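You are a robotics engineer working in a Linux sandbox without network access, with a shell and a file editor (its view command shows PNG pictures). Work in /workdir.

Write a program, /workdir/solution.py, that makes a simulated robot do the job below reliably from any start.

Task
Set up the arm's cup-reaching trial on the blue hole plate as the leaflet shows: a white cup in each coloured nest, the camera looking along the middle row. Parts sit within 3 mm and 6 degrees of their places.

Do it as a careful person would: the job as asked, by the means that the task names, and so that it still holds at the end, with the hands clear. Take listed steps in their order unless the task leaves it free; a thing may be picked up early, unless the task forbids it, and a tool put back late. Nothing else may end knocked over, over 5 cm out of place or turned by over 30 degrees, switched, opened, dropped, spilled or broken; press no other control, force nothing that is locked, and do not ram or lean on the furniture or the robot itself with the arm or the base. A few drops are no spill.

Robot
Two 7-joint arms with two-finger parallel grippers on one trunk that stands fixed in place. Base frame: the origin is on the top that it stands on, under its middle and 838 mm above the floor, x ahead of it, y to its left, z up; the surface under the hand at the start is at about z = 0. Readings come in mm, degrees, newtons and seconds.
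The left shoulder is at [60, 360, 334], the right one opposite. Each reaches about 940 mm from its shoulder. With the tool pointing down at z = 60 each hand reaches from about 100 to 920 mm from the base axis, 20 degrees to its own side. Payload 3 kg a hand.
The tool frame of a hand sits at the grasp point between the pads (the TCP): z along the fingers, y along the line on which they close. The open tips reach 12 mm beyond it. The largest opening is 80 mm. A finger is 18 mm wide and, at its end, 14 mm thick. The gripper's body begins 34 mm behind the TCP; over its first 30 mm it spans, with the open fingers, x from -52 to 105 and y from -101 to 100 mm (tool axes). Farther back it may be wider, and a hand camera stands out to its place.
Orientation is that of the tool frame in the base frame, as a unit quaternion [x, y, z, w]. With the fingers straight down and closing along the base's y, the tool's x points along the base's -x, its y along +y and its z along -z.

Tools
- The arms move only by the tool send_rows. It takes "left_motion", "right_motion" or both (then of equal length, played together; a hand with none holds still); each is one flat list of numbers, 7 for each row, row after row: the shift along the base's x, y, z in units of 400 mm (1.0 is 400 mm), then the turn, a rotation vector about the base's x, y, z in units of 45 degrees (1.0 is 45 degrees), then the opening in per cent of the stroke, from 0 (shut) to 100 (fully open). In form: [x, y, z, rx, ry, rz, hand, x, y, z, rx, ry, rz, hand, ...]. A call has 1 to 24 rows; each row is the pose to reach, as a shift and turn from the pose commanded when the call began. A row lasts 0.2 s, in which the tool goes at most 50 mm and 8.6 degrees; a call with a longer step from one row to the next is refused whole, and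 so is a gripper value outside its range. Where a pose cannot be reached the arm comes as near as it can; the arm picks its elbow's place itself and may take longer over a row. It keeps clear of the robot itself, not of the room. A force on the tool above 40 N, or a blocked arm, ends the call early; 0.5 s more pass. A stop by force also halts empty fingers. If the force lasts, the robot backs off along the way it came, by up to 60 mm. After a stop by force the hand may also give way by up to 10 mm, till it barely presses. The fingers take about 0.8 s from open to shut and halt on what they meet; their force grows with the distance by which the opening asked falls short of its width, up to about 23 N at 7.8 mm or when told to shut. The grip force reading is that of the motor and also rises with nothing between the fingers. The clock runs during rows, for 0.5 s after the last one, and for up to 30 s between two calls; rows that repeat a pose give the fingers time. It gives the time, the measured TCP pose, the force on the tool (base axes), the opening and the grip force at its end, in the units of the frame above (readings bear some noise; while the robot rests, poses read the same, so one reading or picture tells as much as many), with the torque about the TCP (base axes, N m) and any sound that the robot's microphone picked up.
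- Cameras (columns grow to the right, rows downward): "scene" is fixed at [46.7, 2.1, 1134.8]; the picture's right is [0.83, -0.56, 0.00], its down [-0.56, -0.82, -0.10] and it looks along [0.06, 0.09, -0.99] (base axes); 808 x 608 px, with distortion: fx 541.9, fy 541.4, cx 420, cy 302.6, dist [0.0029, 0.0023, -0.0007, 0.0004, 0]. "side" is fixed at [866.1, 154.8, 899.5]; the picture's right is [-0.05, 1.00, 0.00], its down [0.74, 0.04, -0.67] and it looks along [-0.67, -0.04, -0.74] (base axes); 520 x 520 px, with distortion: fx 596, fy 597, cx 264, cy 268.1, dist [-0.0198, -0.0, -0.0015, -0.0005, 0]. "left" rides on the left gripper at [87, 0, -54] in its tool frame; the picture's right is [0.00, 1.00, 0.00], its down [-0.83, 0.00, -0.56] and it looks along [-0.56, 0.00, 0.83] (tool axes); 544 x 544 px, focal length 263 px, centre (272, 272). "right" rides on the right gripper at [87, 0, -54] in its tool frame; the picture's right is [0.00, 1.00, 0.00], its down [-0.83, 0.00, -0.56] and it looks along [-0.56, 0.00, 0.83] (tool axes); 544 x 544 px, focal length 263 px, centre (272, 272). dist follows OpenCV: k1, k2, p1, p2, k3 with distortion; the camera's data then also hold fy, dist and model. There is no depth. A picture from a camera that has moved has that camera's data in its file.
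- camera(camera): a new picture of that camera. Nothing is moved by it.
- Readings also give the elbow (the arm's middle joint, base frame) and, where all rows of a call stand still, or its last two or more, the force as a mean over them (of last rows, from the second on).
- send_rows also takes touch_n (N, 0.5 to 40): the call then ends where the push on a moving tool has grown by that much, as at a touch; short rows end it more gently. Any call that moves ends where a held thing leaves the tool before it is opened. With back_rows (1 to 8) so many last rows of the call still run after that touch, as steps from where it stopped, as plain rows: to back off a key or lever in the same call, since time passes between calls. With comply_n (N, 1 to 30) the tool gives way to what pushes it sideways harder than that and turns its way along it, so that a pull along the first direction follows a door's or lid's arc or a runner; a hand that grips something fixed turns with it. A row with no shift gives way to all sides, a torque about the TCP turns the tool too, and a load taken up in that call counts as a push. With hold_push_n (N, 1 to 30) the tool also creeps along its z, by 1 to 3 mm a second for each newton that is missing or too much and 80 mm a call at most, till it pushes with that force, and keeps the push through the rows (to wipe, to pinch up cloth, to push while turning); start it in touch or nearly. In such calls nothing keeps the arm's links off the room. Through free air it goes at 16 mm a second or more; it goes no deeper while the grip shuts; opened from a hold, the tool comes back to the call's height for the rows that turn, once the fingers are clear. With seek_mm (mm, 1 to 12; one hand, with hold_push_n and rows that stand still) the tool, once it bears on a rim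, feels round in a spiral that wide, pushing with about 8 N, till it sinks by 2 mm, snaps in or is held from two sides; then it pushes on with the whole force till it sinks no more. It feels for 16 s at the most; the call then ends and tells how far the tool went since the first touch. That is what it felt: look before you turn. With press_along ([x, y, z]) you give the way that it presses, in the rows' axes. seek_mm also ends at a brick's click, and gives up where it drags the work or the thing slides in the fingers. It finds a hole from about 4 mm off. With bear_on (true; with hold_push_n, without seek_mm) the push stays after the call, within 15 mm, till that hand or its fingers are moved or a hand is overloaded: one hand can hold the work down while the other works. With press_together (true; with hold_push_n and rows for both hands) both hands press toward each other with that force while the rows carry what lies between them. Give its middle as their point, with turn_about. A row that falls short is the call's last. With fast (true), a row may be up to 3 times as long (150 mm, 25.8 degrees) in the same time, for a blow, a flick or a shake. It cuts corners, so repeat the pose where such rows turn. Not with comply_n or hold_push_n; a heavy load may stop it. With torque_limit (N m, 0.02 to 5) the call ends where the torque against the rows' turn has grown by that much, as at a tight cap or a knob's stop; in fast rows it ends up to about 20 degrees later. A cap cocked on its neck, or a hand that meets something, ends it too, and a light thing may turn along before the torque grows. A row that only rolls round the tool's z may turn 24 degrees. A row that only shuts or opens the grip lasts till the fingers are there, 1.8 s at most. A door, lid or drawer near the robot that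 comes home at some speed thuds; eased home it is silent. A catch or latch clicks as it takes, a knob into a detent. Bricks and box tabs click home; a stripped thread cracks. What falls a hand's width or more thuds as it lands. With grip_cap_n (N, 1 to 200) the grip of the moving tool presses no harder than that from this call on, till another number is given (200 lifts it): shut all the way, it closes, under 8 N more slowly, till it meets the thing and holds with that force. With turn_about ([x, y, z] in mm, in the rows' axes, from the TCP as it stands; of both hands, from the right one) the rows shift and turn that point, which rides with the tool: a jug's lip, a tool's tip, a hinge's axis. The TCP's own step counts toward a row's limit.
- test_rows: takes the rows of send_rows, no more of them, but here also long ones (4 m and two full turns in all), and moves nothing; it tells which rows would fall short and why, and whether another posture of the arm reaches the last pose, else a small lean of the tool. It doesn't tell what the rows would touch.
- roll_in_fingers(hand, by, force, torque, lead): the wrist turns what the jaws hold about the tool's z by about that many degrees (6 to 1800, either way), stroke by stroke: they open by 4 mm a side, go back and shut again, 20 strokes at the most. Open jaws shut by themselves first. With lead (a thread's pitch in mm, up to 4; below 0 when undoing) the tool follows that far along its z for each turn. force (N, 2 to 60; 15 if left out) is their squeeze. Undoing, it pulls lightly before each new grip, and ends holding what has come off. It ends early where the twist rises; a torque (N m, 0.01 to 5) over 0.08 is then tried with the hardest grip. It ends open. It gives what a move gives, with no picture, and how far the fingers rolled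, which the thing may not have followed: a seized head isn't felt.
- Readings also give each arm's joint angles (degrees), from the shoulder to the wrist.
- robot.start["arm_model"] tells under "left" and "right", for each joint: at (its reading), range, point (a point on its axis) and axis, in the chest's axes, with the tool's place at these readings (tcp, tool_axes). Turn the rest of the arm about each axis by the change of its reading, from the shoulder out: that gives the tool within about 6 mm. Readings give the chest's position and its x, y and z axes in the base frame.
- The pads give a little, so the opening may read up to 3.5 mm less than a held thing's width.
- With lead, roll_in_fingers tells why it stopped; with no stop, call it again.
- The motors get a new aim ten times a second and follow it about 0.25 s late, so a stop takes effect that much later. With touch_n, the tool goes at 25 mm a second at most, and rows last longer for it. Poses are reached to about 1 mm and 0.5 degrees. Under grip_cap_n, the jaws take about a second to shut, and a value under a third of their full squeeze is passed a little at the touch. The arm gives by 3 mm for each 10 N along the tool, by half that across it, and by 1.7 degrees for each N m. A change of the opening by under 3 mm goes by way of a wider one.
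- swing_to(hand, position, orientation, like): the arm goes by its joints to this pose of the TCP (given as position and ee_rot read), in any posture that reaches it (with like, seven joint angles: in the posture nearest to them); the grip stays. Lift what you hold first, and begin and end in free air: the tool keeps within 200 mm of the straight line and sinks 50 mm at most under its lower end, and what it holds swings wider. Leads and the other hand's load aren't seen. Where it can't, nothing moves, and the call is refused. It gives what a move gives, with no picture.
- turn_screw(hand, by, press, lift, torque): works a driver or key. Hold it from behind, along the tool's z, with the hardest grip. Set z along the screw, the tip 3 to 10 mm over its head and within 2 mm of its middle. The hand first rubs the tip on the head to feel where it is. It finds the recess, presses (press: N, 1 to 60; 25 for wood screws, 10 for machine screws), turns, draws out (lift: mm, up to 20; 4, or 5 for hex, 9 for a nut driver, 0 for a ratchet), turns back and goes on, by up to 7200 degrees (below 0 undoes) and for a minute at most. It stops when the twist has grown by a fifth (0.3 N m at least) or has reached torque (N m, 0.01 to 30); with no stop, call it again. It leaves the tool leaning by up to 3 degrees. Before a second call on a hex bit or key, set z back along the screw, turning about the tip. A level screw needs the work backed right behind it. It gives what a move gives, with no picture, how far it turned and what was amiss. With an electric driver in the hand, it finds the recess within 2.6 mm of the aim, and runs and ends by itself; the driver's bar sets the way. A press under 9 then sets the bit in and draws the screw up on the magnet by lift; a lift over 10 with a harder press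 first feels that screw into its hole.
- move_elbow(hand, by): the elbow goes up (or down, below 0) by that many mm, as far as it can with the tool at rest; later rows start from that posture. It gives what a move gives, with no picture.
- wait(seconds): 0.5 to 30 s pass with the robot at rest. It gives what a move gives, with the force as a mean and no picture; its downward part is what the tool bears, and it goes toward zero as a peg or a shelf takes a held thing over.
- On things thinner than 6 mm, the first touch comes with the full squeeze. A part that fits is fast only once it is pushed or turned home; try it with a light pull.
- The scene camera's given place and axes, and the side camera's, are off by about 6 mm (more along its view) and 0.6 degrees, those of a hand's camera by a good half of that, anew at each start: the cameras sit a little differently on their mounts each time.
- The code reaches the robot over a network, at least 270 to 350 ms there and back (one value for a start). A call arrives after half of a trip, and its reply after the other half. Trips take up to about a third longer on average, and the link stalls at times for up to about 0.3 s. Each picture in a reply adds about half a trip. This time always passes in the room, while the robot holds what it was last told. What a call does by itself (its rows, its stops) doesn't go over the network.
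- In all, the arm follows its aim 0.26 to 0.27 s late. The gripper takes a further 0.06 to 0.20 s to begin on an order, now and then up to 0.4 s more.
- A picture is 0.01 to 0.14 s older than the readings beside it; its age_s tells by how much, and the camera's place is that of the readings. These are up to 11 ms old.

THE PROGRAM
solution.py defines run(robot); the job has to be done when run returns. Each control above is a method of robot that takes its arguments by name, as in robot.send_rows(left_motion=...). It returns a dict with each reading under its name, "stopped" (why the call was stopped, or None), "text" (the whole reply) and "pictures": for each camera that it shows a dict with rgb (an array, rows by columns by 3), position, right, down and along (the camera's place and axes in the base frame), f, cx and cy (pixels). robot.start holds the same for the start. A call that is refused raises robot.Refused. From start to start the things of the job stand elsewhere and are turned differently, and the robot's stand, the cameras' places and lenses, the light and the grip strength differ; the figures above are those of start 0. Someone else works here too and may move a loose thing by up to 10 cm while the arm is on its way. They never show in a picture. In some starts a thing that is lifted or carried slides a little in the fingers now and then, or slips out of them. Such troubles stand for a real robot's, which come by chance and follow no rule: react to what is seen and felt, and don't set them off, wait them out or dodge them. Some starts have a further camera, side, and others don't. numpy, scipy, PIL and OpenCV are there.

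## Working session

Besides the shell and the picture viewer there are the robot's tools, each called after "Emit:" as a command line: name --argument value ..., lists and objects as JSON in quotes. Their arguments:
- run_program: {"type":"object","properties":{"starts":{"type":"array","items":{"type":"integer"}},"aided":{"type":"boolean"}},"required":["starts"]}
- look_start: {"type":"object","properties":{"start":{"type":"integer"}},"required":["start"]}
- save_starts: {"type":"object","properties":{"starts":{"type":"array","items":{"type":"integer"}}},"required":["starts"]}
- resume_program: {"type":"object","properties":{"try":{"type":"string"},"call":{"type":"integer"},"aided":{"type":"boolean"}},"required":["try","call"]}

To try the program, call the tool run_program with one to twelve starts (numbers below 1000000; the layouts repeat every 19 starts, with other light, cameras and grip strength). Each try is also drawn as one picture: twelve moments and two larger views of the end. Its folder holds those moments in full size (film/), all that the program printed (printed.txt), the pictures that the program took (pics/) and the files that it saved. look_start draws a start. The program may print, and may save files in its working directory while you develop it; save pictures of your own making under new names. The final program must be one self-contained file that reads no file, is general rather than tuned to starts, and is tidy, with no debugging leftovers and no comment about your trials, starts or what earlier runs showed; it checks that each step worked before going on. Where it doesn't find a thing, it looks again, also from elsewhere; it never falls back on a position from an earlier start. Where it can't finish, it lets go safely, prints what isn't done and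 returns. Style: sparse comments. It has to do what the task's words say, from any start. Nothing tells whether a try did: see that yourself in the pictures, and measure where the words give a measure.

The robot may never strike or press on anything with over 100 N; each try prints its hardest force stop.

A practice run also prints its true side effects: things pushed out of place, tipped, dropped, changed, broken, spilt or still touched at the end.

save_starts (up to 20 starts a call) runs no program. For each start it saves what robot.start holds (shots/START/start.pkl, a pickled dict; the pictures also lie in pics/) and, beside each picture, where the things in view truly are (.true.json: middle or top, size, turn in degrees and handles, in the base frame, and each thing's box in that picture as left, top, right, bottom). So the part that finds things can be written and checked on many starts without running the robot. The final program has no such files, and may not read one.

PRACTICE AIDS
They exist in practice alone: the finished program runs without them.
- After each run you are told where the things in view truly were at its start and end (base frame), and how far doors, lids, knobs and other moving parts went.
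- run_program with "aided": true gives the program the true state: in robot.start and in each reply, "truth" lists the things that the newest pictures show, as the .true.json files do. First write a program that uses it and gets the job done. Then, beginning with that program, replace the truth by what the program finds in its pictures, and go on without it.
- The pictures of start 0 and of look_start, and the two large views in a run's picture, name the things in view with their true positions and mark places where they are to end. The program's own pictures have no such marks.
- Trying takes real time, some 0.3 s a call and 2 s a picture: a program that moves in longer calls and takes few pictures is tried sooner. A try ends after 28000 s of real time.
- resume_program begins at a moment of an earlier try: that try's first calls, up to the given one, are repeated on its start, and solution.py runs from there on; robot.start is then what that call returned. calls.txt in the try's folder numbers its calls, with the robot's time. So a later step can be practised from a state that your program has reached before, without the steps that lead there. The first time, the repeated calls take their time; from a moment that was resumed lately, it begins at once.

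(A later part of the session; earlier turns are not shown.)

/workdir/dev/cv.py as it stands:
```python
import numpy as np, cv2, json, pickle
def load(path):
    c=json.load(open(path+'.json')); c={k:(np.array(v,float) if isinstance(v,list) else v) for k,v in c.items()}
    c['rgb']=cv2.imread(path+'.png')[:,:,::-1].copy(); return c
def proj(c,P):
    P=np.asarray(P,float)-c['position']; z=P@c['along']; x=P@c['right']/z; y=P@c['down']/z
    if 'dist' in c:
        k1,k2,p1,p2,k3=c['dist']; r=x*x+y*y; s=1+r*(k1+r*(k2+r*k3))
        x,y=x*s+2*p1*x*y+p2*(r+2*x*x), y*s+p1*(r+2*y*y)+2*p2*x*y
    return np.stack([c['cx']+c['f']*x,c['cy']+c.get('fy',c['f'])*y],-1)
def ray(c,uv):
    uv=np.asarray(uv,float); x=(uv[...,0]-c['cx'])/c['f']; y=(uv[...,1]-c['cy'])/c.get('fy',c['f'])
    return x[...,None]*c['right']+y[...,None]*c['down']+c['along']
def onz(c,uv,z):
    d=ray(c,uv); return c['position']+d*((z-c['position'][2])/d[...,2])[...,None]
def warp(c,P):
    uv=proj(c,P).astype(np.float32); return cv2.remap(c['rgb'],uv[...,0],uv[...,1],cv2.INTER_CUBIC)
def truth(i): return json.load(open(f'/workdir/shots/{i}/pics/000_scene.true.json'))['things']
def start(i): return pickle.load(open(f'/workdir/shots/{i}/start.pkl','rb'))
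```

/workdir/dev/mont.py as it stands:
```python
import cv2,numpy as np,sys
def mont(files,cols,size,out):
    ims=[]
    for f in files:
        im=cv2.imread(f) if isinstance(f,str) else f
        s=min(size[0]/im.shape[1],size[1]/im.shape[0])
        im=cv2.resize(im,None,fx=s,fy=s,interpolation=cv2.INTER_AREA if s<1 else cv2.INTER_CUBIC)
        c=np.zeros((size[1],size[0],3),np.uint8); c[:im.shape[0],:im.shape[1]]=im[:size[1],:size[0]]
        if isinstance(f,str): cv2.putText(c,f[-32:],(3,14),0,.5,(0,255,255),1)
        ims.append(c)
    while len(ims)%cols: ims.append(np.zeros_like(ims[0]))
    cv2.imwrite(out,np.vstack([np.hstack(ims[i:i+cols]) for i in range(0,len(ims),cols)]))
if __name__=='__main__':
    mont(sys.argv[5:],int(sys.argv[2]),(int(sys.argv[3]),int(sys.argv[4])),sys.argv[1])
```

```bash
cd /workdir; cat src/30_parts.py src/40_vision.py
```

```text
# ---------------------------------------------------------------- the things

DECK, PEG = 18., 14.
PAINTED, ANY, BARE = 1, 0, -1
HOLES = {f'{column}{row}': np.array([55. * (row - 2), 55. * (2 - k), DECK])
         for k, column in enumerate('ABCDE') for row in (1, 2, 3)}
ALL_HOLES = np.array(list(HOLES.values()) + [(x, y, DECK) for x in (-105, -35, 35, 105) for y in (-225, 225)])


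def around(r, z, angle):
    return np.stack(np.broadcast_arrays(r * np.cos(angle), r * np.sin(angle), z), -1)


class Shape:
    """A turned body. Its profile lists (radius, height, coat of the next stretch), from the foot's middle round."""

    def __init__(self, paint, profile, rods, grips=(), rests=(), anchor=None):
        self.paint, self.rods, self.grips, self.rests = paint, rods, grips, rests
        self.peg = PEG if profile[:4] == PEG_PROFILE else 0.
        self.corners = corners = np.array([point[:2] for point in profile], float)
        coats = np.array([point[2] for point in profile[:-1]])
        self.length, self.radius = corners[:, 1].max(), corners[:, 0].max()
        self.middle = np.array([0, 0, self.length / 2])
        steps = np.diff(corners, axis=0)
        normals = unit(steps[:, ::-1] * (1, -1))
        inside = cv2.fillPoly(np.zeros((700, 160), np.uint8), [np.int32(corners * 5 + (0, 10))], 1)
        self.inside = cv2.erode(inside, np.ones((5, 5), np.uint8)) > 0
        self.stretches = [(*(corners[k] + steps[k] * (j + .5) / n), *normals[k], k) for k in range(len(steps))
                          for n in [max(1, round(np.linalg.norm(steps[k]) / 3))] for j in range(n)]
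        r, z, nr, nz, k = self.stretches = np.array(self.stretches).T
        angle = np.arange(5 * len(r)) * 2.4
        r, z, nr, nz, k = np.repeat(self.stretches, 5, 1)
        self.skin, self.skin_normals, self.coats = around(r, z, angle), around(nr, nz, angle), coats[k.astype(int)]
        rings = [(*corners[k], 2 * np.pi * j / n, *normals[k - 1], *normals[k],
                  normals[k - 1] @ normals[k] < .6 or coats[k - 1] * coats[k] < 0)
                 for k in range(1, len(steps)) for n in [int(1.5 * corners[k, 0])] for j in range(n)]
        r, z, angle, nr0, nz0, nr1, nz1, crease = np.array(rings).T
        self.rings, self.ring_ways = around(r, z, angle), around(1, 0, angle + np.pi / 2)
        self.ring_faces, self.creases = np.stack([around(nr0, nz0, angle), around(nr1, nz1, angle)]), crease > 0
        self.balls = np.c_[np.vstack([self.rings[::4], self.skin[::4]]), np.zeros(len(self.rings[::4]) + len(self.skin[::4]))]
        self.anchor = anchor or self.middle[2]

    def solids(self, T):
        return [rod(*size, T) for size in self.rods]

    def in_sight(self, points, eye):
        ray = points[:, None] + unit(eye - points)[:, None] * np.arange(1, 70, 1.2)[:, None]
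        row, column = np.int32(ray[..., 2] * 5 + 10.5), np.int32(np.hypot(ray[..., 0], ray[..., 1]) * 5 + .5)
        return ~self.inside[row.clip(0, 699), column.clip(0, 159)].any(1)

    def outline(self, eye):
        """What an eye in the shape's frame sees: edge points, their directions, painted points and bare points."""
        facing = (self.ring_faces * (eye - self.rings)).sum(-1) > 0
        ring = self.creases | (facing[0] != facing[1])
        r, z, nr, nz, _ = self.stretches[:, self.stretches[2] > .05]
        cosine = (r - nz * (eye[2] - z) / nr) / (np.hypot(*eye[:2]) + 1e-6)
        r, z, nr, nz, cosine = np.array([r, z, nr, nz, cosine])[:, np.abs(cosine) < 1]
        angles = np.arctan2(eye[1], eye[0]) + np.outer((1, -1), np.arccos(cosine))
        points = np.vstack([self.rings[ring], *around(r, z, angles)])
        ways = np.vstack([self.ring_ways[ring], *around(-nz, nr, angles)])
        seen = self.in_sight(points, eye)
        face = ((self.skin_normals * unit(eye - self.skin)).sum(-1) > .25) & (self.coats != ANY)
        face[face] = self.in_sight(self.skin[face], eye)
        return points[seen], ways[seen], self.skin[face & (self.coats == PAINTED)], self.skin[face & (self.coats == BARE)]


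class Leaflet:
    """The leaflet's stand, known by its edges, its printed grid and its blue drawings; the origin is under its face."""
    face = spin(1, rad(-60))
    paint, middle, radius = 'blue', spot(face, (150, 0, 0)), 150
    across = np.array([(u, y, 0) for u in (6, 101, 189, 276) for y in range(-195, 200, 15)], float)
    upward = np.array([(u, y, 0) for y in (-210, -67, 67, 210) for u in range(15, 300, 15)], float)
    balls = carry(face, np.vstack([across, upward]))
    ways = carry(face, np.repeat([(0., 1, 0), (1, 0, 0)], (len(across), len(upward)), 0))
    drawings = carry(face, np.array([(u + du, y + dy, 0.) for u, y in ((44, -128), (233, 132), (40, -8))
                                     for du in (-8, 8) for dy in (-22, 22)]))

    def outline(self, eye):
        return self.balls, self.ways, self.drawings, self.drawings[:0]

    def solids(self, T):
        return [box((0, -212, -60), (308, 212, 2), T @ self.face), box((60, -212, 0), (200, 212, 100), T),
                box((120, -212, 0), (200, 212, 230), T)]


PEG_PROFILE = [(0, 0, ANY), (4, 0, ANY), (5.9, 2, ANY), (5.9, PEG, ANY)]


def coated(coat, *corners):
    return [(r, z, coat) for r, z in corners]


def post(length, paint):
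    banded = paint != 'black'
    body = (coated(BARE, (13, PEG)) + coated(PAINTED, (13, 16.3)) + coated(BARE, (13, 26), (13, length)) if banded
            else coated(PAINTED, (13, PEG), (13, length)))
    return Shape(paint, PEG_PROFILE + body + coated(ANY, (6.5, length), (6.5, length - 16), (0, length - 16)),
                 [(6, 0, PEG), (13, PEG, length)], [(26, PEG, length)],
                 [(0, length / 2), (90, 13), (180, length / 2)], 21 if banded else None)


def nest(paint):
    return Shape(paint, PEG_PROFILE + coated(PAINTED, (26, PEG), (26, 29), (23, 29), (22.3, 20), (0, 20)),
                 [(6, 0, PEG), (26, PEG, 29)], [(52, PEG, 29)], [(0, 14.5), (34, 14.5), (90, 26), (180, 14.5)], 21)


CUP = Shape('white', coated(PAINTED, (0, 0), (19, 0), (26.3, 50)) + coated(ANY, (23.9, 50), (17, 3), (0, 3)),
            [(22, 0, 18), (24.5, 18, 34), (26.5, 34, 50)], [(52, 28, 50)], [(0, 25), (81, 22.5), (180, 25)])
CAMERA = Shape('white', PEG_PROFILE + coated(PAINTED, (21, PEG), (22.8, 15.5), (22.8, 29.5), (15, 32), (15, 36), (20.2, 44),
                                             (20.2, 63), (18.5, 67), (11, 74.5), (6, 76.5), (0, 77)),
               [(6, 0, PEG), (22.8, PEG, 30), (20.2, 30, 70), (13, 70, 77)], [(45.6, 15, 30), (40.4, 44, 64)],
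               [(0, 38.5), (59, 29), (78, 24), (93, 21)], 55)
LENS = Shape('black', coated(ANY, (0, 15)) + coated(PAINTED, (11.5, 15), (11.5, 29.5), (0, 29.5)), [(11.5, 15, 29.5)])
BLOB = Shape('white', coated(PAINTED, *[(22 * np.sin(a), 22 - 22 * np.cos(a)) for a in np.linspace(0, np.pi, 9)]), [])
LENS_MOUNT = pose((0, 0, 55), turn(0, np.pi / 2))
LEAFLET = Leaflet()
SHAPES = {'tall post': post(94, 'green'), 'medium post': post(69, 'yellow'), 'short post': post(44, 'red'),
          'mast': post(129, 'black'), 'green nest': nest('green'), 'yellow nest': nest('yellow'), 'red nest': nest('red'),
          'cup 1': CUP, 'cup 2': CUP, 'cup 3': CUP, 'camera': CAMERA}
TOWERS = [('short post', 'red nest', 'D1'), ('medium post', 'yellow nest', 'C3'), ('tall post', 'green nest', 'E3')]
NEST_FLOOR = 20


def on_top(name, hole):
    return HOLES[hole] + (SHAPES[name].length - 2 * PEG) * UP


# The leaflet's steps in order: the kind of part, and the place of its foot on the plate.
STEPS = ([(name, HOLES[hole] - PEG * UP) for name, _, hole in TOWERS[::-1]] + [('mast', HOLES['A2'] - PEG * UP)]
         + [(name, on_top(below, hole)) for below, name, hole in TOWERS] + [('camera', on_top('mast', 'A2'))]
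         + [('cup', on_top(below, hole) + NEST_FLOOR * UP) for below, _, hole in TOWERS])


def fixtures(plate):
    """The table, which comes first, its plate and rails, and the robot's trunk."""
    return [box((-900, -900, -200), (900, 900, 0), plate), box((-80, -135, 0), (80, 135, DECK), plate),
            box((-12, -158, 0), (12, 158, 5), plate)] + TRUNK + [
        box((-reach, y - 16, 0), (reach, y + 16, top), plate) for y in (-225, 225) for reach, top in ((125, DECK), (147, 5))]


def walls(plate, ahead=385):
    """The cell's frame behind the leaflet and the bounds to either side."""
    return [box((ahead, -900, 0), (900, 900, 1500), plate), box((-900, -1200, 0), (900, -745, 1500), plate),
            box((-900, 730, 0), (900, 1200, 1500), plate), box((345, 220, 0), (900, 430, 60), plate)]


# ---------------------------------------------------------------- pictures

def ramp(value, low, high):
    return np.clip((value - low) / (high - low), 0, 1).astype(np.float32)


def blur(image, sigma):
    return cv2.GaussianBlur(image, (0, 0), sigma)


def paint_maps(rgb):
    """How much each pixel looks like each paint, after balancing the picture on its grey areas."""
    rgb = blur(rgb.astype(np.float32), .7) + 6
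    upper = rgb[:340:4, ::4].reshape(-1, 3)
    grey = np.median(upper[upper.max(1) < 1.4 * upper.min(1)], 0)
    r, g, b = np.log(rgb / grey).transpose(2, 0, 1)
    light, tint = np.maximum(np.maximum(r, g), b), np.maximum(np.maximum(r, g), b) - np.minimum(np.minimum(r, g), b)
    plain = ramp(tint, .4, .22)
    return {'red': ramp(r - g, .3, .55) * ramp(g - b, .45, .25),
            'yellow': ramp(g - b, .25, .55) * ramp(r - g, -.05, .05),
            'green': ramp(g - r, .12, .35) * ramp(g - b, -.05, .08),
            'blue': ramp(b - r, .25, .45) * ramp(b - g, .03, .12),
            'black': ramp(light, -.45, -.8) * ramp(tint, .6, .4),
            'white': plain * ramp(light, -.7, -.3)}


def edge_fields(rgb):
    """Edge strength and doubled direction, evened out so that faint edges count too; sharp and blurred."""
    light = blur((rgb.astype(np.float32) / 255) ** 2.2, .7)
    scale = 32 * (blur(light, 3.) + .004) ** .7
    gx, gy = (cv2.Scharr(light, cv2.CV_32F, *order) / scale for order in ((1, 0), (0, 1)))
    field = np.dstack([(gx * gx - gy * gy).mean(2), 2 * (gx * gy).mean(2)])
    strength = np.linalg.norm(field, axis=2) ** .5
    floor = .025 + 2 * np.median(strength[:340])
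    level = blur(cv2.dilate(strength, np.ones((3, 3))), 1.)
    sharp = field / ((strength + 1e-6) * np.hypot(level, floor))[..., None]
    return [sharp, 1.6 * blur(sharp, 1.5), 2.6 * blur(sharp, 3.)]


def project(points, place, optics):
    (focal, cx, cy), place = optics, place.astype(points.dtype)
    x, y, z = place[:3, :3].T @ (points.reshape(-1, 3).T - place[:3, 3:])
    scale = focal / np.maximum(z, 1)
    return np.stack([cx + x * scale, cy + y * scale], -1).reshape(points.shape[:-1] + (2,))


class View:
    def __init__(self, picture, hand, width, mount, robot_solids):
        self.hand, self.robot_solids = hand, robot_solids
        self.given = pose(picture['position'], np.array([picture[k] for k in ('right', 'down', 'along')]).T)
        self.place = self.given @ mount
        self.optics = float(picture['f']), float(picture['cx']) - .5, float(picture['cy']) - .5
        rgb = np.asarray(picture['rgb'], np.uint8)
        self.blueness = rgb[..., 2].astype(np.float32)
        self.open = self.beside_hand(width, mount, rgb.shape[:2])
        self.paints = {paint: image * self.open for paint, image in paint_maps(rgb).items()}
        self.edges = [np.dstack([field, np.ones_like(self.open)]) * self.open[..., None] for field in edge_fields(rgb)]

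    def beside_hand(self, width, mount, shape):
        mask = np.ones(shape, np.float32)
        pieces = [(piece + (0, width / 2, 0)) * (1, side, 1) for piece in FINGER_OUTLINES for side in (1, -1)]
        for corners in pieces + [PALM_OUTLINE]:
            hull = cv2.convexHull(project(corners, HAND_CAMERA @ mount, self.optics).round().astype(np.int32))
            cv2.fillConvexPoly(mask, hull, 0)
        mask[[0, 1, -1]] = mask[:, [0, 1, -2, -1]] = 0
        return mask

    def weight(self, point):
        return min(1, (330 / np.linalg.norm(self.place[:3, 3] - point)) ** 2)

    def project(self, points):
        return project(points, self.place, self.optics)

    def sample(self, image, points):
        return self.pixels(image, self.project(points))

    @staticmethod
    def pixels(image, uv):
        count = uv.size // 2
        flat = np.zeros((count // 512 + 1, 512, 2), np.float32)
        flat.reshape(-1, 2)[:count] = np.clip(uv.reshape(-1, 2), -9, 9999)
        values = cv2.remap(image, flat, None, cv2.INTER_LINEAR).reshape((-1,) + image.shape[2:])
        return values[:count].reshape(uv.shape[:-1] + image.shape[2:])


def seen_share(views, paint, points):
    """The share of the views that show this paint at each point."""
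    return (sum(view.sample(view.paints[paint], points) for view in views)
            / (sum(view.sample(view.open, points) for view in views) + .3))


def level_grid(xs, ys, z):
    return np.stack(np.meshgrid(xs, ys, [z], indexing='ij'), -1)[:, :, 0].astype(float)


# ---------------------------------------------------------------- the plate, and the cameras' mounts

def rough_plate(views):
    grid = level_grid(np.arange(0, 700, 3), np.arange(-500, 500, 3), DECK)
    count, labels, stats, _ = cv2.connectedComponentsWithStats(np.uint8(seen_share(views, 'blue', grid) > .5))
    if count < 2 or stats[1:, 4].max() * 9 < 20000:
        return None
    centre, size, angle = cv2.minAreaRect(np.float32(grid[labels == 1 + stats[1:, 4].argmax()][:, :2]))
    options = [pose((*centre, 0), turn(2, rad(angle + 90 * (size[0] > size[1]) + half))) for half in (0, 180)]
    stripe = level_grid(np.arange(-90, -60, 2), np.arange(-130, 130, 10), DECK)
    return max(options, key=lambda T: seen_share(views, 'yellow', carry(T, stripe)).sum()) @ pose((-4, 0, 0))


def spot_holes(view, plate):
    """The plate's open holes, each as its place on the plate and its pixel."""
    found, steps = [], np.arange(-18, 18.1, .5)
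    patch = level_grid(steps, steps, 0)
    for hole in HOLES.values():
        points = carry(plate, patch + hole)
        sight = view.place[:3, 3] - spot(plate, hole)
        if view.sample(view.open, points).min() < 1 or sight[2] < .55 * np.linalg.norm(sight):
            continue
        blueness, blue = view.sample(view.blueness, points), view.sample(view.paints['blue'], points) > .5
        if blue.mean() < .6:
            continue
        count, labels = cv2.connectedComponents(np.uint8(blueness < .7 * np.median(blueness[blue])))
        for label in range(1, count):
            blob = patch[labels == label]
            centre = blob.mean(0)
            reach = np.linalg.norm(patch - centre, axis=2)
            if (60 < len(blob) / 4 < 165 and reach[labels == label].max() < 1.22 * np.sqrt(len(blob) / 4 / np.pi)
                    and blue[(reach > 9) & (reach < 11)].mean() > .8):
                found.append([*hole, *view.project(spot(plate, hole + centre))])
    return np.array(found)


def fit_mounts(sightings, plate):
    """Fits the plate's pose and both cameras' mounts to all the holes seen so far."""
    def unpack(x):
        mounts = {hand: pose(m[:3], Rot.from_rotvec(m[3:] / 600).as_matrix()) for hand, m in zip(SIDE, x[4:].reshape(2, 6))}
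        return pose((*(plate[:2, 3] + x[:2]), x[2]), turn(2, x[3] / 200) @ plate[:3, :3]), mounts

    def misses(x):
        T, mounts = unpack(x)
        out = [(project(carry(T, holes[:, :3]), given @ mounts[hand], optics) - holes[:, 3:]).ravel()
               for hand, given, optics, holes in sightings]
        return np.concatenate(out + [x[2:3], .01 * x[:4], .08 * x[4:]])

    return unpack(least_squares(misses, np.zeros(16), loss='soft_l1', f_scale=.3).x)
```

```bash
cd /workdir; cat src/45_fit.py src/50_world.py
```

```text
# ---------------------------------------------------------------- fitting shapes to pictures

FREE, FLAT = np.eye(6), np.eye(6)[[0, 1, 5]]


def in_plain_view(view, points, solids):
    eye, centre = view.place[:3, 3], points.mean(0)
    reach, spread = np.linalg.norm(eye - centre), np.linalg.norm(points - centre, axis=1).max()
    steps = np.r_[3:40:4, 40:reach - 40:10]
    line = centre + np.outer(steps, unit(eye - centre))
    near = [solid for solid in solids + view.robot_solids if distance([solid], line, spread + 9).min() < spread + 8]
    return distance(near, points[:, None] + unit(eye - points)[:, None] * steps[:, None], 1.).min(1) > -.5


def glimpses(shape, T, views, solids):
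    """For each view, the shape's edge and surface points that nothing hides."""
    out = []
    for view in views:
        eye, middle = view.place[:3, 3], spot(T, shape.middle)
        if np.linalg.norm(eye - middle) > 600 + shape.radius or view.sample(view.open, carry(T, shape.balls[:, :3])).mean() < .15:
            continue
        points, ways, painted, bare = shape.outline(spot(np.linalg.inv(T), eye))
        if len(points) > 5:
            seen = np.split(in_plain_view(view, carry(T, np.vstack([points, painted, bare])), solids),
                            np.cumsum([len(points), len(painted)]))
            if seen[0].sum() > 5:
                out.append((view, view.weight(middle), points[seen[0]], ways[seen[0]], painted[seen[1]], bare[seen[2]]))
    return out


def edge_support(view, level, points, ways):
    uv = view.project(points)
    du, dv = np.moveaxis(view.project(points + ways) - uv, -1, 0)
    field = view.pixels(view.edges[level], uv)
    support = (field[..., 0] * (dv * dv - du * du) - 2 * field[..., 1] * du * dv) / (du * du + dv * dv + 1e-9)
    return support.sum(-1), field[..., 2].sum(-1)


def paint_support(view, paint, points):
    if not points.size:
        return np.zeros((2, len(points)))
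    return view.sample(view.paints[paint], points).sum(-1), view.sample(view.open, points).sum(-1)


def verdict(tally):
    """How well a pose agrees with the pictures: 0.4 and more where the thing is, 0.2 and less elsewhere."""
    edges, edge_count, painted, painted_count, stained, bare_count = tally
    colour = (painted + .7) / (painted_count + 1) - stained / (bare_count + 1)
    return edges / (edge_count + 12) * (.2 + .8 * np.clip(colour, 0, 1))


def match(shape, seen, poses, level=0):
    tally = np.zeros((6, len(poses)))
    for view, weight, points, ways, painted, bare in seen:
        tally += weight * np.array([*edge_support(view, level, carry(poses, points), ways @ np.swapaxes(poses[:, :3, :3], 1, 2)),
                                    *paint_support(view, shape.paint, carry(poses, painted)),
                                    *paint_support(view, shape.paint, carry(poses, bare))])
    return verdict(tally)


def nudged(T, pivot, twists):
    """T shifted (mm) and turned about the pivot (degrees)."""
    return pose(pivot + twists[..., :3], Rot.from_rotvec(twists[..., 3:], degrees=True).as_matrix()) @ pose(-pivot) @ T


def refine(shape, T, views, solids, freedoms, levels=(2, 1, 0)):
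    """Climbs to the best match near T. Each row of `freedoms` is a twist the size of the doubt along it."""
    rng, spread, score = np.random.default_rng(0), np.eye(len(freedoms)), 0.
    for level in levels:
        seen = glimpses(shape, T, views, solids)
        pivot, mean = spot(T, shape.middle), np.zeros(len(freedoms))
        for _ in range(3 if level else 5):
            tries = rng.multivariate_normal(mean, spread, 25 * len(freedoms))
            tries[0] = mean
            scores = match(shape, seen, nudged(T, pivot, tries @ freedoms), level)
            best = tries[np.argsort(-scores)[:4 * len(freedoms)]]
            spread = .8 * (best - mean).T @ (best - mean) / len(best) + .1 * spread
            mean, score = best.mean(0), scores.max()
        T = nudged(T, pivot, mean @ freedoms)
        spread += .02 * np.eye(len(freedoms))
    return T, score


def loose(T, shift, lean):
    return np.vstack([shift * FREE[:3], lean * np.c_[np.zeros((2, 3)), T[:3, :2].T]])


def find_leaflet(views, plate):
    places = level_grid(np.arange(60, 400, 8), np.arange(-350, 350, 8), 0).reshape(-1, 3)
    poses = (plate @ pose(places[:, None], turn(2, rad(np.arange(-45, 46, 3))))).reshape(-1, 4, 4)
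    blue = np.concatenate([seen_share(views, 'blue', carry(some, LEAFLET.drawings)).mean(1) for some in np.array_split(poses, 8)])
    poses = poses[np.argsort(-blue)[:600]]
    scores = match(LEAFLET, [(view, 1, *LEAFLET.outline(None)) for view in views], poses, 2)
    return max((refine(LEAFLET, T, views, [], FLAT * [[6], [6], [2]], (2, 1)) for T in poses[np.argsort(-scores)[:3]]),
               key=lambda fit: fit[1])


@functools.cache
def sketches(shape):
    """A few edge and surface points of the shape as seen from every tenth degree off its axis."""
    outlines = [shape.outline(shape.middle + 350 * np.array([np.sin(a), 0, np.cos(a)])) for a in rad(np.arange(.1, 181, 10))]
    few = [[part[np.linspace(0, len(part) - 1, count).astype(int)] if len(part) else np.full((count, 3), 1e4)
            for part, count in zip(outline, (36, 36, 6, 6))] for outline in outlines]
    points, ways, painted, bare = (np.array(part) for part in zip(*few))
    return np.concatenate([ways, points - shape.middle, painted - shape.middle, bare - shape.middle], 1, dtype=np.float32)


def rough_match(shape, poses, views):
    centres, axes, tally = np.float32(spot(poses, shape.middle)), poses[:, :3, 2], np.zeros((6, len(poses)))
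    for view in views:
        sight = view.place[:3, 3] - centres
        reach = np.linalg.norm(sight, axis=1)
        within = np.flatnonzero((view.sample(view.open, centres[:, None])[:, 0] > 0) & (reach < 620))
        for k in np.array_split(within, 1 + len(within) // 3000) if len(within) else []:
            rise = (sight[k] * axes[k]).sum(1)
            toward = unit(sight[k] - rise[:, None] * axes[k])
            table = sketches(shape)[np.degrees(np.arccos(rise / (reach[k] + 1e-3)) / 10).round().astype(int)]
            table = table @ np.float32(np.stack([toward, np.cross(axes[k], toward), axes[k]], 1))
            points, painted, bare = np.split(table[:, 36:] + centres[k, None], (36, 42), 1)
            tally[:, k] += np.minimum(1, (330 / reach[k]) ** 2) * [
                *edge_support(view, 2, points, table[:, :36]), *paint_support(view, shape.paint, painted),
                *paint_support(view, shape.paint, bare)]
    return verdict(tally)


def likely_poses(shape, views, plate, seats, solids):
    """Resting poses all over the table that look most like the shape, best first."""
    floor = carry(plate, level_grid(np.arange(-360, 400, 6), np.arange(-480, 500, 6), 0))
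    floor = floor + DECK * UP * (distance(solids, floor + 10 * UP) < 0)[..., None]
    tinges = [cv2.dilate(view.paints[shape.paint], np.ones((9, 9))) for view in views]
    poses = [plate @ pose(ALL_HOLES - shape.peg * UP), np.array(seats)]
    for lean, height in shape.rests:
        anchors = floor + UP * (height + (shape.anchor - shape.middle[2]) * np.cos(rad(lean)))
        share = sum(view.sample(tinge, anchors) for view, tinge in zip(views, tinges)) / (
            sum(view.sample(view.open, anchors) for view in views) + .5)
        anchors = anchors[(share > .25) & (distance(solids, anchors) > 8)]
        if len(anchors) > 400 and lean % 180:
            anchors = anchors[np.argsort(-rough_match(BLOB, pose(anchors - BLOB.middle), views))[:400]] if shape.paint == 'white' else anchors
        headings = rad(np.arange(0, 360, 15) if lean % 180 else [0])
        poses.append((pose(anchors[:, None], turn(2, headings) @ turn(1, rad(lean))) @ pose(-shape.anchor * UP)).reshape(-1, 4, 4))
    poses = np.concatenate(poses)
    poses = poses[distance(solids, carry(poses, np.outer([PEG + 5, shape.length - 5], UP))).min(1) > 3]
    scores = rough_match(shape, poses, views)
    while len(poses) and scores.max() > 0:
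        best = poses[scores.argmax()]
        yield best
        other = (np.linalg.norm(spot(poses, shape.middle) - spot(best, shape.middle), axis=1) > 16) | (poses[:, :3, 2] @ best[:3, 2] < .75)
        poses, scores = poses[other], scores[other]


# ---------------------------------------------------------------- what is known of the table

SURE, DOUBTFUL, GONE = .44, .3, .2


def part_solids(name, T):
    return SHAPES[name].solids(T) + (LENS.solids(T @ LENS_MOUNT) if name == 'camera' else [])


def part_balls(name):
    if name != 'camera':
        return SHAPES[name].balls
    return np.vstack([CAMERA.balls, np.c_[carry(LENS_MOUNT, LENS.balls[:, :3]), LENS.balls[:, 3]]])


def aligned(T, axis, pivot):
    """T turned the short way about a point of its own, so that its z lies along the axis."""
    return pose(spot(T, pivot), Rot.align_vectors([axis], [T[:3, 2]])[0].as_matrix() @ T[:3, :3]) @ pose(-pivot)


def dark_area(T, headings, views, solids):
    """For each heading of the lens: how much of it shows dark, less what should and does not."""
    mounts = spin(2, headings) @ LENS_MOUNT
    points = carry(mounts, LENS.skin).reshape(-1, 3)
    normals = carry(pose(R=mounts[:, :3, :3]), LENS.skin_normals * np.hypot(*LENS.skin[:, :2].T)[:, None]).reshape(-1, 3)
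    total, placed = 0, carry(T, points)
    for view in views:
        eye = spot(np.linalg.inv(T), view.place[:3, 3])
        area = (normals * unit(eye - points)).sum(-1).clip(0) * CAMERA.in_sight(points, eye) * in_plain_view(view, placed, solids)
        total += view.weight(T[:3, 3]) * area * (view.sample(view.paints['black'], placed) - .4 * view.sample(view.open, placed))
    return total.reshape(len(headings), -1).sum(1) / 100


def fit_lens(T, views, solids, within=180):
    """Turns the trial camera about its axis to where its lens is seen, and tells how plainly it is."""
    headings = rad(np.linspace(-within, within, 49))
    areas = dark_area(T, headings, views, solids)
    T, headings = T @ spin(2, headings[areas.argmax()]), rad(np.arange(-10, 10.1, .5))
    seen = glimpses(LENS, T @ LENS_MOUNT, views, solids + CAMERA.solids(T))
    lenses = T @ spin(2, headings) @ LENS_MOUNT
    scores = match(LENS, seen, lenses, 1) + match(LENS, seen, lenses) - headings ** 2
    return T @ spin(2, headings[scores.argmax()]), areas.max()


class World:
    def __init__(self):
        self.plate = self.leaflet = None
        self.mounts = {hand: np.eye(4) for hand in SIDE}
        self.parts, self.views, self.sightings = {}, [], []
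        self.held, self.mirages = None, []

    def missing(self):
        return [name for name in SHAPES if name not in self.parts and name != self.held]

    def loose_solids(self, without):
        return [solid for name, T in self.parts.items() if name not in without for solid in part_solids(name, T)]

    def solids(self, *without):
        """Everything in the way of an arm. What has not been found yet is given ample room."""
        if self.plate is None:
            return TRUNK + walls(pose((210, 60, 0)), 470) + [box((-900, -900, -200), (1100, 900, 268))]
        stand = LEAFLET.solids(self.leaflet) if self.leaflet is not None else [box((130, -400, 0), (500, 400, 268), self.plate)]
        return fixtures(self.plate) + walls(self.plate) + stand + self.loose_solids(without)

    def hiding(self, *without):
        stand = LEAFLET.solids(self.leaflet) if self.leaflet is not None else []
        return (fixtures(self.plate) + walls(self.plate) + pedestal('left') + pedestal('right') + stand
                + self.loose_solids(without))

    def seat(self, step):
        return self.plate @ pose(STEPS[step][1])

    def seats(self, name):
        return [self.seat(step) for step, (kind, _) in enumerate(STEPS) if name.startswith(kind)]

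    def clutter(self, *without):
        return TRUNK + pedestal('left') + pedestal('right') + LEAFLET.solids(self.leaflet) + self.loose_solids(without)

    def trial(self):
        return [rod(27, 0, 80, self.seat(step)) for step in range(len(STEPS))]

    def open_ground(self, radius):
        """Level places of this radius on the table and on the plate."""
        grid = level_grid(np.arange(-180, 200, 15), np.arange(-375, 380, 15), 0).reshape(-1, 3)
        on_plate = (np.abs(grid[:, :2]) < (80 - radius, 135 - radius)).all(1)
        on_table = distance(fixtures(np.eye(4))[1:3] + fixtures(np.eye(4))[-4:], grid) > radius
        return carry(self.plate, np.vstack([grid[on_plate] + DECK * UP, grid[on_table]]))

    def occupant(self, step):
        """The part that sits in this step's place as it should, or None."""
        for name, T in self.parts.items():
            shift, twist = gap(self.seat(step), T)
            if (name.startswith(STEPS[step][0]) and np.linalg.norm(shift) < 2.6 and tilt(T) < rad(4)
                    and (name != 'camera' or abs(twist[2]) < rad(3))):
                return name

    def unplaced(self):
        placed = [self.occupant(step) for step in range(len(STEPS))]
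        return [name for name in self.parts if name not in placed and not self.covered(name)]

    def floor(self, shape, T):
        """The height of the foot of a part that stands here: on the table, on the plate or a rail, or in a hole."""
        raised_ground = distance(fixtures(self.plate), T[:3, 3] * (1, 1, 0) + 10 * UP) < 0
        in_hole = np.hypot(*(carry(self.plate, ALL_HOLES) - T[:3, 3])[:, :2].T).min() < 4
        return self.plate[2, 3] + DECK * raised_ground - shape.peg * in_hole

    def calibrate(self, views):
        for view in views:
            holes = spot_holes(view, self.plate)
            if len(holes) > 2:
                self.sightings.append((view.hand, view.given, view.optics, holes))
        self.plate, self.mounts = fit_mounts(self.sightings, self.plate)
        for view in self.views + views:
            view.place = view.given @ self.mounts[view.hand]

    def find_furniture(self):
        if self.plate is None:
            self.plate = rough_plate(self.views)
            for _ in range(2 if self.plate is not None else 0):
                self.sightings = []
                self.calibrate(self.views)
            if len(self.sightings) < 3:
                self.plate = None
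        if self.plate is not None:
            T, score = find_leaflet(self.views, self.plate)
            self.leaflet = T if score > DOUBTFUL else self.leaflet

    def fit(self, name, T, solids):
        """The best pose near T and its score; a pose that floats, sinks in or is hardly in view scores less."""
        shape, views = SHAPES[name], self.views
        T, score = refine(shape, T, views, solids, loose(T, 4, 8))
        seats = [seat for seat in self.seats(name) if np.linalg.norm(gap(T, seat)[0]) < 6]
        if tilt(T) < rad(8):
            T = aligned(T, UP, shape.middle)
            drop = (seats[0][2, 3] if seats else self.floor(shape, T)) - T[2, 3]
            T, score = refine(shape, raised(T, drop * (abs(drop) < (3 if seats else 7))), views, solids, FLAT[:2], (1, 0))
            score += .03
        if name == 'camera':
            T, area = fit_lens(T, views, solids)
            score += np.clip(.2 * (area - .2), -.1, .05)
        points = part_balls(name)[:, :3]
        points = points[points[:, 2] >= shape.peg] if tilt(T) < .1 and T[2, 3] > 2 else points
        adrift = 0 if seats else abs(distance(solids, carry(T, points)).min())
        sights = sum(weight * view.sample(view.open, carry(T, edge)).mean() for view, weight, edge, *_ in glimpses(shape, T, views, solids))
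        mirages = sum(other is shape and np.linalg.norm(spot(T, shape.middle) - place) < 15 for other, place in self.mirages)
        return T, score - min(.03 * max(adrift - 2, 0), .2) - .2 * max(1.6 - sights, 0) - .05 * mirages

    def search(self, least):
        """Checks the known parts in the last survey's pictures, then looks for the others all over the table."""
        for name in reversed([name for name in SHAPES if name in self.parts]):
            if not self.covered(name):
                T, score = self.fit(name, self.parts[name], self.hiding(name))
                shift, twist = gap(T @ pose(SHAPES[name].middle), self.parts[name] @ pose(SHAPES[name].middle))
                print('again', name, round(score, 2), shift.round(1), np.degrees(twist).round())  #DEV
                if score < DOUBTFUL:
                    del self.parts[name]
                elif np.linalg.norm(shift) > 3 or np.linalg.norm(twist[:2]) > rad(6) or name == 'camera' and abs(twist[2]) > rad(4):
                    self.parts[name] = T
        for name in self.missing():
            solids, best = self.hiding(), (None, least)
            guesses = likely_poses(SHAPES[name], self.views, self.plate, self.seats(name), solids)
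            for k, T in enumerate(itertools.islice(guesses, 12)):
                if k > 1 and best[1] > SURE:
                    break
                best = max(best, self.fit(name, T, solids), key=lambda fit: fit[1])
            if best[0] is not None:
                self.parts[name] = best[0]
                print('found', name, round(best[1], 2), spot(best[0], SHAPES[name].middle).round(1), np.degrees(tilt(best[0])).round())  #DEV

    def covered(self, name):
        T = self.parts[name]
        return any(np.hypot(*gap(T, other)[0][:2]) < 5 and other[2, 3] > T[2, 3] + 10 for other in self.parts.values())

    def track(self, name, view, must_see):
        """Where a close picture shows a known part, with the score, which is None if it is hardly in view."""
        shape, T, solids = SHAPES[name], self.parts[name], self.hiding(name)
        seen = glimpses(shape, T, [view], solids)
        whole = len(shape.outline(spot(np.linalg.inv(T), view.place[:3, 3]))[0])
        share = sum(weight * view.sample(view.open, carry(T, edge)).sum() for _, weight, edge, *_ in seen) / whole
        if share < (.25 if must_see else .7):
            return T, None
        return refine(shape, T, [view], solids, FLAT[:2 if tilt(T) < rad(3) else 3] * 1.5, (1, 0))

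    def lose(self, name):
        self.mirages.append((SHAPES[name], spot(self.parts.pop(name), SHAPES[name].middle)))


def fit_in_hand(name, tool, grip, view, solids):
    """The held part's pose in the tool's frame, where it may have slid or turned between the pads; and the score."""
    shape, T = SHAPES[name], tool @ grip
    x, y, z = tool[:3, :3].T
    swing = np.r_[np.cross(y, spot(T, shape.middle) - tool[:3, 3]) * rad(1), y]
    freedoms = np.array([np.r_[x, 0, 0, 0], np.r_[z, 0, 0, 0], swing])
    fit = refine(shape, T, [view], solids, freedoms * [[1.5], [1.5], [2]], (1, 0))
    if fit[1] < SURE:
        starts = [nudged(T, spot(T, shape.middle), angle * swing + np.r_[-slide * UP, 0, 0, 0])
                  for angle, slide in ((0, 5), (0, 12), (15, 0), (-15, 0))]
        wider = max((refine(shape, start, [view], solids, freedoms * [[4], [4], [8]]) for start in starts), key=lambda f: f[1])
        fit = wider if wider[1] > fit[1] + .04 else fit
    return np.linalg.inv(tool) @ fit[0], fit[1]
```

```bash
cd /workdir; cat src/60_plan.py; cat dev/devlog.py dev/data.py
```

```text
# ---------------------------------------------------------------- choosing a grasp

STANDOFF, LIFT = 70., 60.
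SPINS = spin(2, rad(np.arange(0, 360, 15)))
PARKED_ARM = {hand: arm_solids(hand, PARKED, 12) for hand in SIDE}
Grasp = collections.namedtuple('Grasp', 'cost hold width key places place_costs')
Plan = collections.namedtuple('Plan', 'cost hand hold width opening entry')
NO_PLAN = Plan(np.inf, *[None] * 5)


def body_room(shape, holds, balls):
    """How far the hand stays from the part's own turned body."""
    points = carry(holds, balls[:, :3])
    across = np.hypot(points[..., 0], points[..., 1])[..., None] - shape.stretches[0]
    return (np.hypot(across, points[..., 2:] - shape.stretches[1]).min(-1) - balls[:, 3]).min(-1)


@functools.cache
def grips(shape):
    """Ways to hold the shape, by width: tool poses in its frame that close along its y, their pitches and costs."""
    out = []
    for width, low, high in shape.grips:
        heights = np.linspace(low + 4, high - 4, 2 + int((high - low) / 9))
        pitch, height, back = np.array(list(itertools.product(range(-150, 151, 10), heights, (0, 4, 7)))).T
        holds = pose(np.outer(height, UP), pointing_down(0, rad(pitch))) @ pose(np.outer(-back, UP))
        line = carry(np.linalg.inv(holds), np.outer(np.arange(low + .5, high), UP))
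        overlap = ((np.abs(line[..., 0]) < 8) & (line[..., 2] > -6) & (line[..., 2] < 10.5)).sum(1)
        usable = ((overlap >= 7) & (body_room(shape, holds, hand_balls(width + 2)) > -.5) & (body_room(shape, holds, PALM) > 8)
                  & ((back == 0) | (np.abs(pitch) > 25)))
        shallow = (14 - high + height).clip(0) * (np.abs(pitch) < 35)
        cost = 2.5 * (1 - overlap / 16).clip(0) + .015 * back ** 2 + .012 * np.abs(height - shape.middle[2]) + .06 * shallow
        out.append((width, holds[usable], pitch[usable], cost[usable]))
    return out


def hand_costs(tools, opening, solids, wanted=True, steepest=rad(86)):
    """The cost of having the hand at each tool pose, with its straight ways back and up. The table is solids[0]."""
    balls = hand_balls(opening)
    lean = np.arccos(np.clip(-tools[..., 2, 2], -1, 1))
    live = (lean < steepest) & wanted
    low, room = np.zeros(live.shape), np.full(live.shape, 20.)
    if live.any():
        low[live] = ball_room(solids[:1], tools[live], balls)
    live &= low > 2.4
    for move, length in [(backed, 0.)] + [(move, length) for length in (15., 35., 65.) for move in (backed, raised)]:
        if live.any():
            room[live] = np.minimum(room[live], ball_room(solids[1:], move(tools[live], length), balls, 62) - .04 * length)
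            live &= room > 2
    return np.where(live, (lean / rad(45)) ** 2 + 3 * (1 - room / 12).clip(0) ** 2 + (1 - low / 8).clip(0), np.inf)


def station(hand, T, solids, near, way_in):
    """The cost and the posture from which the arm goes straight in to T, and can leave back or up."""
    paths = {move: move(T, np.linspace(0, length, 4)) for move, length in ((backed, STANDOFF), (raised, LIFT))}
    if ball_room(PARKED_ARM[OTHER[hand]], np.concatenate(list(paths.values())), PALM).min() < 20:
        return np.inf, None
    Q, solids = postures(hand, T), solids + PARKED_ARM[OTHER[hand]]
    costs = awkwardness(Q) + .2 * swing_time(Q, near)
    order = np.argsort(costs)[:180:3]
    order = order[arm_room(hand, Q[order], solids) > 0] if len(order) else order
    if not len(order):
        return np.inf, None
    order = order[np.unique(np.linspace(0, 1, 7) ** 2 * (len(order) - 1) // 1).astype(int)]
    ways = {move: follow(hand, Q[order], path[1:]) for move, path in paths.items()}
    passed = np.concatenate(list(ways.values()), 1)
    costs = np.where(arm_room(hand, passed, solids).min(1) > 0, costs[order] + .5 * awkwardness(passed).max(1), np.inf)
    return costs.min(), ways[way_in][costs.argmin(), -1]


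def cheapest(known_costs, further_cost, patience):
    """The best of options whose further costs are slow to work out: its cost, its index and what came with it."""
    best, left = (np.inf, None, None), 8 * patience
    for k in np.argsort(known_costs):
        if known_costs[k] >= best[0] - .4 or left == 0:
            break
        cost, result = further_cost(k)
        left -= 1
        if known_costs[k] + cost < best[0]:
            best, left = (known_costs[k] + cost, k, result), patience
    return best


def best_station(hand, tools, costs, solids, near, way_in):
    return cheapest(costs, lambda k: station(hand, tools[k], solids, near, way_in), 12)


def level_spin(T):
    """The turn about a part's axis that brings its y level."""
    return spin(2, np.arctan2(T[2, 1], T[2, 0]) if tilt(T) > .05 else 0.)


def grasp_options(name, T, targets, solids, spare, steepest):
    """Grasps that leave the hand room at T and at a target. A single target is keyed: its heading counts."""
    keyed, spins, options = len(targets) == 1, level_spin(T) @ SPINS, []
    lens = LENS.solids(T @ LENS_MOUNT) if name == 'camera' else []
    for width, holds, pitches, hold_costs in grips(SHAPES[name]):
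        picks, places = T @ spins @ holds[:, None], (targets @ spins if keyed else targets) @ holds[:, None]
        wanted = (-places[..., 2, 2] > np.cos(steepest)).any(1, keepdims=True) & (ball_room(lens, picks, hand_balls(width)) > 3)
        pick_costs = hand_costs(picks, width + spare, solids + lens, wanted, steepest) + hold_costs[:, None]
        pick_costs += .3 * (1 + picks[..., :3, 0] @ T[:3, 1]) * bool(lens)
        wanted = np.isfinite(pick_costs) if keyed else np.isfinite(pick_costs).any(1, keepdims=True)
        place_costs = hand_costs(places, width + spare, solids, wanted, steepest)
        costs = pick_costs + (place_costs if keyed else place_costs.min(1, keepdims=True))
        for pitch, j in itertools.product(np.unique(pitches), range(len(spins))):
            k = np.where(pitches == pitch, costs[:, j], np.inf).argmin()
            ends = slice(j, j + 1) if keyed else slice(None)
            if pitches[k] == pitch and costs[k, j] < np.inf:
                options.append(Grasp(costs[k, j], spins[j] @ holds[k], width, (width, k, j * keyed), places[k, ends],
                                     place_costs[k, ends] - place_costs[k, ends].min()))
    return options


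def plan_move(name, T, targets, solids, postures_now, failures):
    """The best grasp that takes a part from T to one of the target poses."""
    def setback(tool):
        """A change of arms costs a little, and a grasp like one that has failed costs much."""
        failed = [gap(tool, other) for other_hand, other in failures if other_hand == hand]
        return (.6 * (np.abs(postures_now[hand] - PARKED).max() < .1)
                + sum(3 * np.exp(-3 * twist @ twist - shift @ shift / 2000) for shift, twist in failed))

    def arm_cost(k):
        grasp = grasps[k]
        if placing.get(grasp.key) == np.inf:
            return np.inf, None
        cost, entry = station(hand, T @ grasp.hold, solids, postures_now[hand], backed)
        if cost < np.inf and grasp.key not in placing:
            placing[grasp.key] = best_station(hand, grasp.places, grasp.place_costs, solids, entry, raised)[0]
        return cost + placing.get(grasp.key, 0), entry

    best = NO_PLAN
    for spare, steepest, surcharge, good_enough in ((14, 35, 0, 3.5), (14, 86, 0, 6), (8, 86, 1.2, np.inf)):
        grasps = grasp_options(name, T, targets, solids, spare, rad(steepest))
        for hand in SIDE:
            placing, known = {}, np.array([surcharge + grasp.cost + setback(T @ grasp.hold) for grasp in grasps])
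            cost, k, entry = cheapest(np.where(known < best.cost - .4, known, np.inf), arm_cost, 40)
            if cost < best.cost:
                best = Plan(cost, hand, grasps[k].hold, grasps[k].width, grasps[k].width + spare, entry)
        if best.cost < good_enough:
            break
    return best


def can_lift(name, T, solids):
    """Whether the hand has fair room to take a part straight up from where it is."""
    way = raised(T, np.arange(PEG + 2, 120, 8))
    return (ball_room(solids, way, part_balls(name)).min() > 1
            and any(grasp.cost < 5 for grasp in grasp_options(name, T, np.array([T, T]), solids, 14, rad(50))))


def roomiest(places, rooms, least, count, apart):
    chosen = []
    while len(chosen) < count and rooms.max() > least:
        chosen.append(places[rooms.argmax()])
        rooms = np.where(np.linalg.norm(places - chosen[-1], axis=1) < apart, 0, rooms)
    return pose(np.reshape(chosen, (-1, 1, 3)))


def standing_places(name, world):
    """Upright poses well clear of the other parts and of the trial to be: in a spare hole, or for a cup on the table."""
    shape, others = SHAPES[name], world.clutter(name) + world.trial()
    places = carry(world.plate, ALL_HOLES - PEG * UP) if shape.peg else world.open_ground(shape.radius + 3)
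    rooms = distance(others, places + 20 * UP, 130) - .05 * np.linalg.norm(places - world.plate[:3, 3], axis=1)
    return (roomiest(places, rooms, shape.radius, 10, 50) @ SPINS[::2]).reshape(-1, 4, 4)


def lying_places(name, world, T, for_long):
    """Targets in which a part rests on its side in the open; the trial camera keeps its lens as it is in T."""
    shape = SHAPES[name]
    lean, height = min(shape.rests, key=lambda rest: abs(rest[0] - 90))
    rest, rolls = pose(height * UP, turn(1, rad(lean))) @ pose(-shape.middle), SPINS[::12]
    if name == 'camera':
        rest, rolls = rest @ level_spin(rest) @ level_spin(T).T, SPINS[:1]
        rest = raised(rest, -carry(rest, part_balls(name)[:, :3])[:, 2].min())
    places = world.open_ground(np.hypot(shape.middle[2] * .7, shape.radius) + 3)
    rooms = distance(world.clutter(name) + world.trial() * for_long, places + 10 * UP, 170)
    rooms = rooms + places[:, 2] - .1 * np.linalg.norm(places - world.plate[:3, 3], axis=1)
    return [place[0] @ SPINS[(3 * k + j) % 24] @ rest @ rolls for k in (0, 2, 6, 4, 1, 7, 3, 5)
            for j, place in enumerate(roomiest(places, rooms, shape.middle[2] + 15, 4, 110))]

np.set_printoptions(suppress=True, precision=2, linewidth=200)
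_LOG = []
def DEV_LOG(job, arm, view):
    import copy
    w = job.world
    _LOG.append(dict(hand=arm.hand, q=arm.q, tool=arm.tool, width=arm.width, other_q=job.arms[OTHER[arm.hand]].q, mount=w.mounts[arm.hand], plate=w.plate,
                     leaflet=w.leaflet, parts=dict(w.parts), held=w.held, grip=job.grip, t=arm.t))
    print('   picture', len(_LOG) - 1, None if w.plate is None else w.plate[:3, 3].round(2), w.mounts[arm.hand][:3, 3].round(1))
def DEV_SAVE(job):
    import pickle, time
    pickle.dump(_LOG, open('log.pkl', 'wb')); print('cpu', time.process_time())
import sys,glob,pickle,json,time,os; sys.path.insert(0,'/workdir/dev')
import numpy as np, cv2
from cv import load, truth
from mont import mont
np.set_printoptions(suppress=True,precision=2,linewidth=190)
for f in sorted(glob.glob('/workdir/src/*.py')): exec(compile(open(f).read(),f,'exec'))
def survey_dir(i): return f'/workdir/data/{i}'
def fake_arm(h,q):
    a=Arm.__new__(Arm); a.hand=h; a.q=q; return a
def survey(i):
    d=survey_dir(i); L=pickle.load(open(d+'/log.pkl','rb'))
    fs=sorted(f[:-4] for f in glob.glob(d+'/pics/*.png') if ('left' in f or 'right' in f) and '/000_' not in f)
    V=[]
    for f,l in zip(fs,L):
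        p=load(f); o='left' if l[0]=='right' else 'right'
        v=View(p,l[0],l[3],np.eye(4),arm_solids(l[0],l[1])[:12]+arm_solids(o,l[4])); v.rgb=p['rgb']; V.append(v)
    return V
def world(i):
    W=World()
    W.views=survey(i)
    W.find_furniture(); return W
def calibrated(i):
    W=world(i); return W.views,W.plate,W.mounts
```

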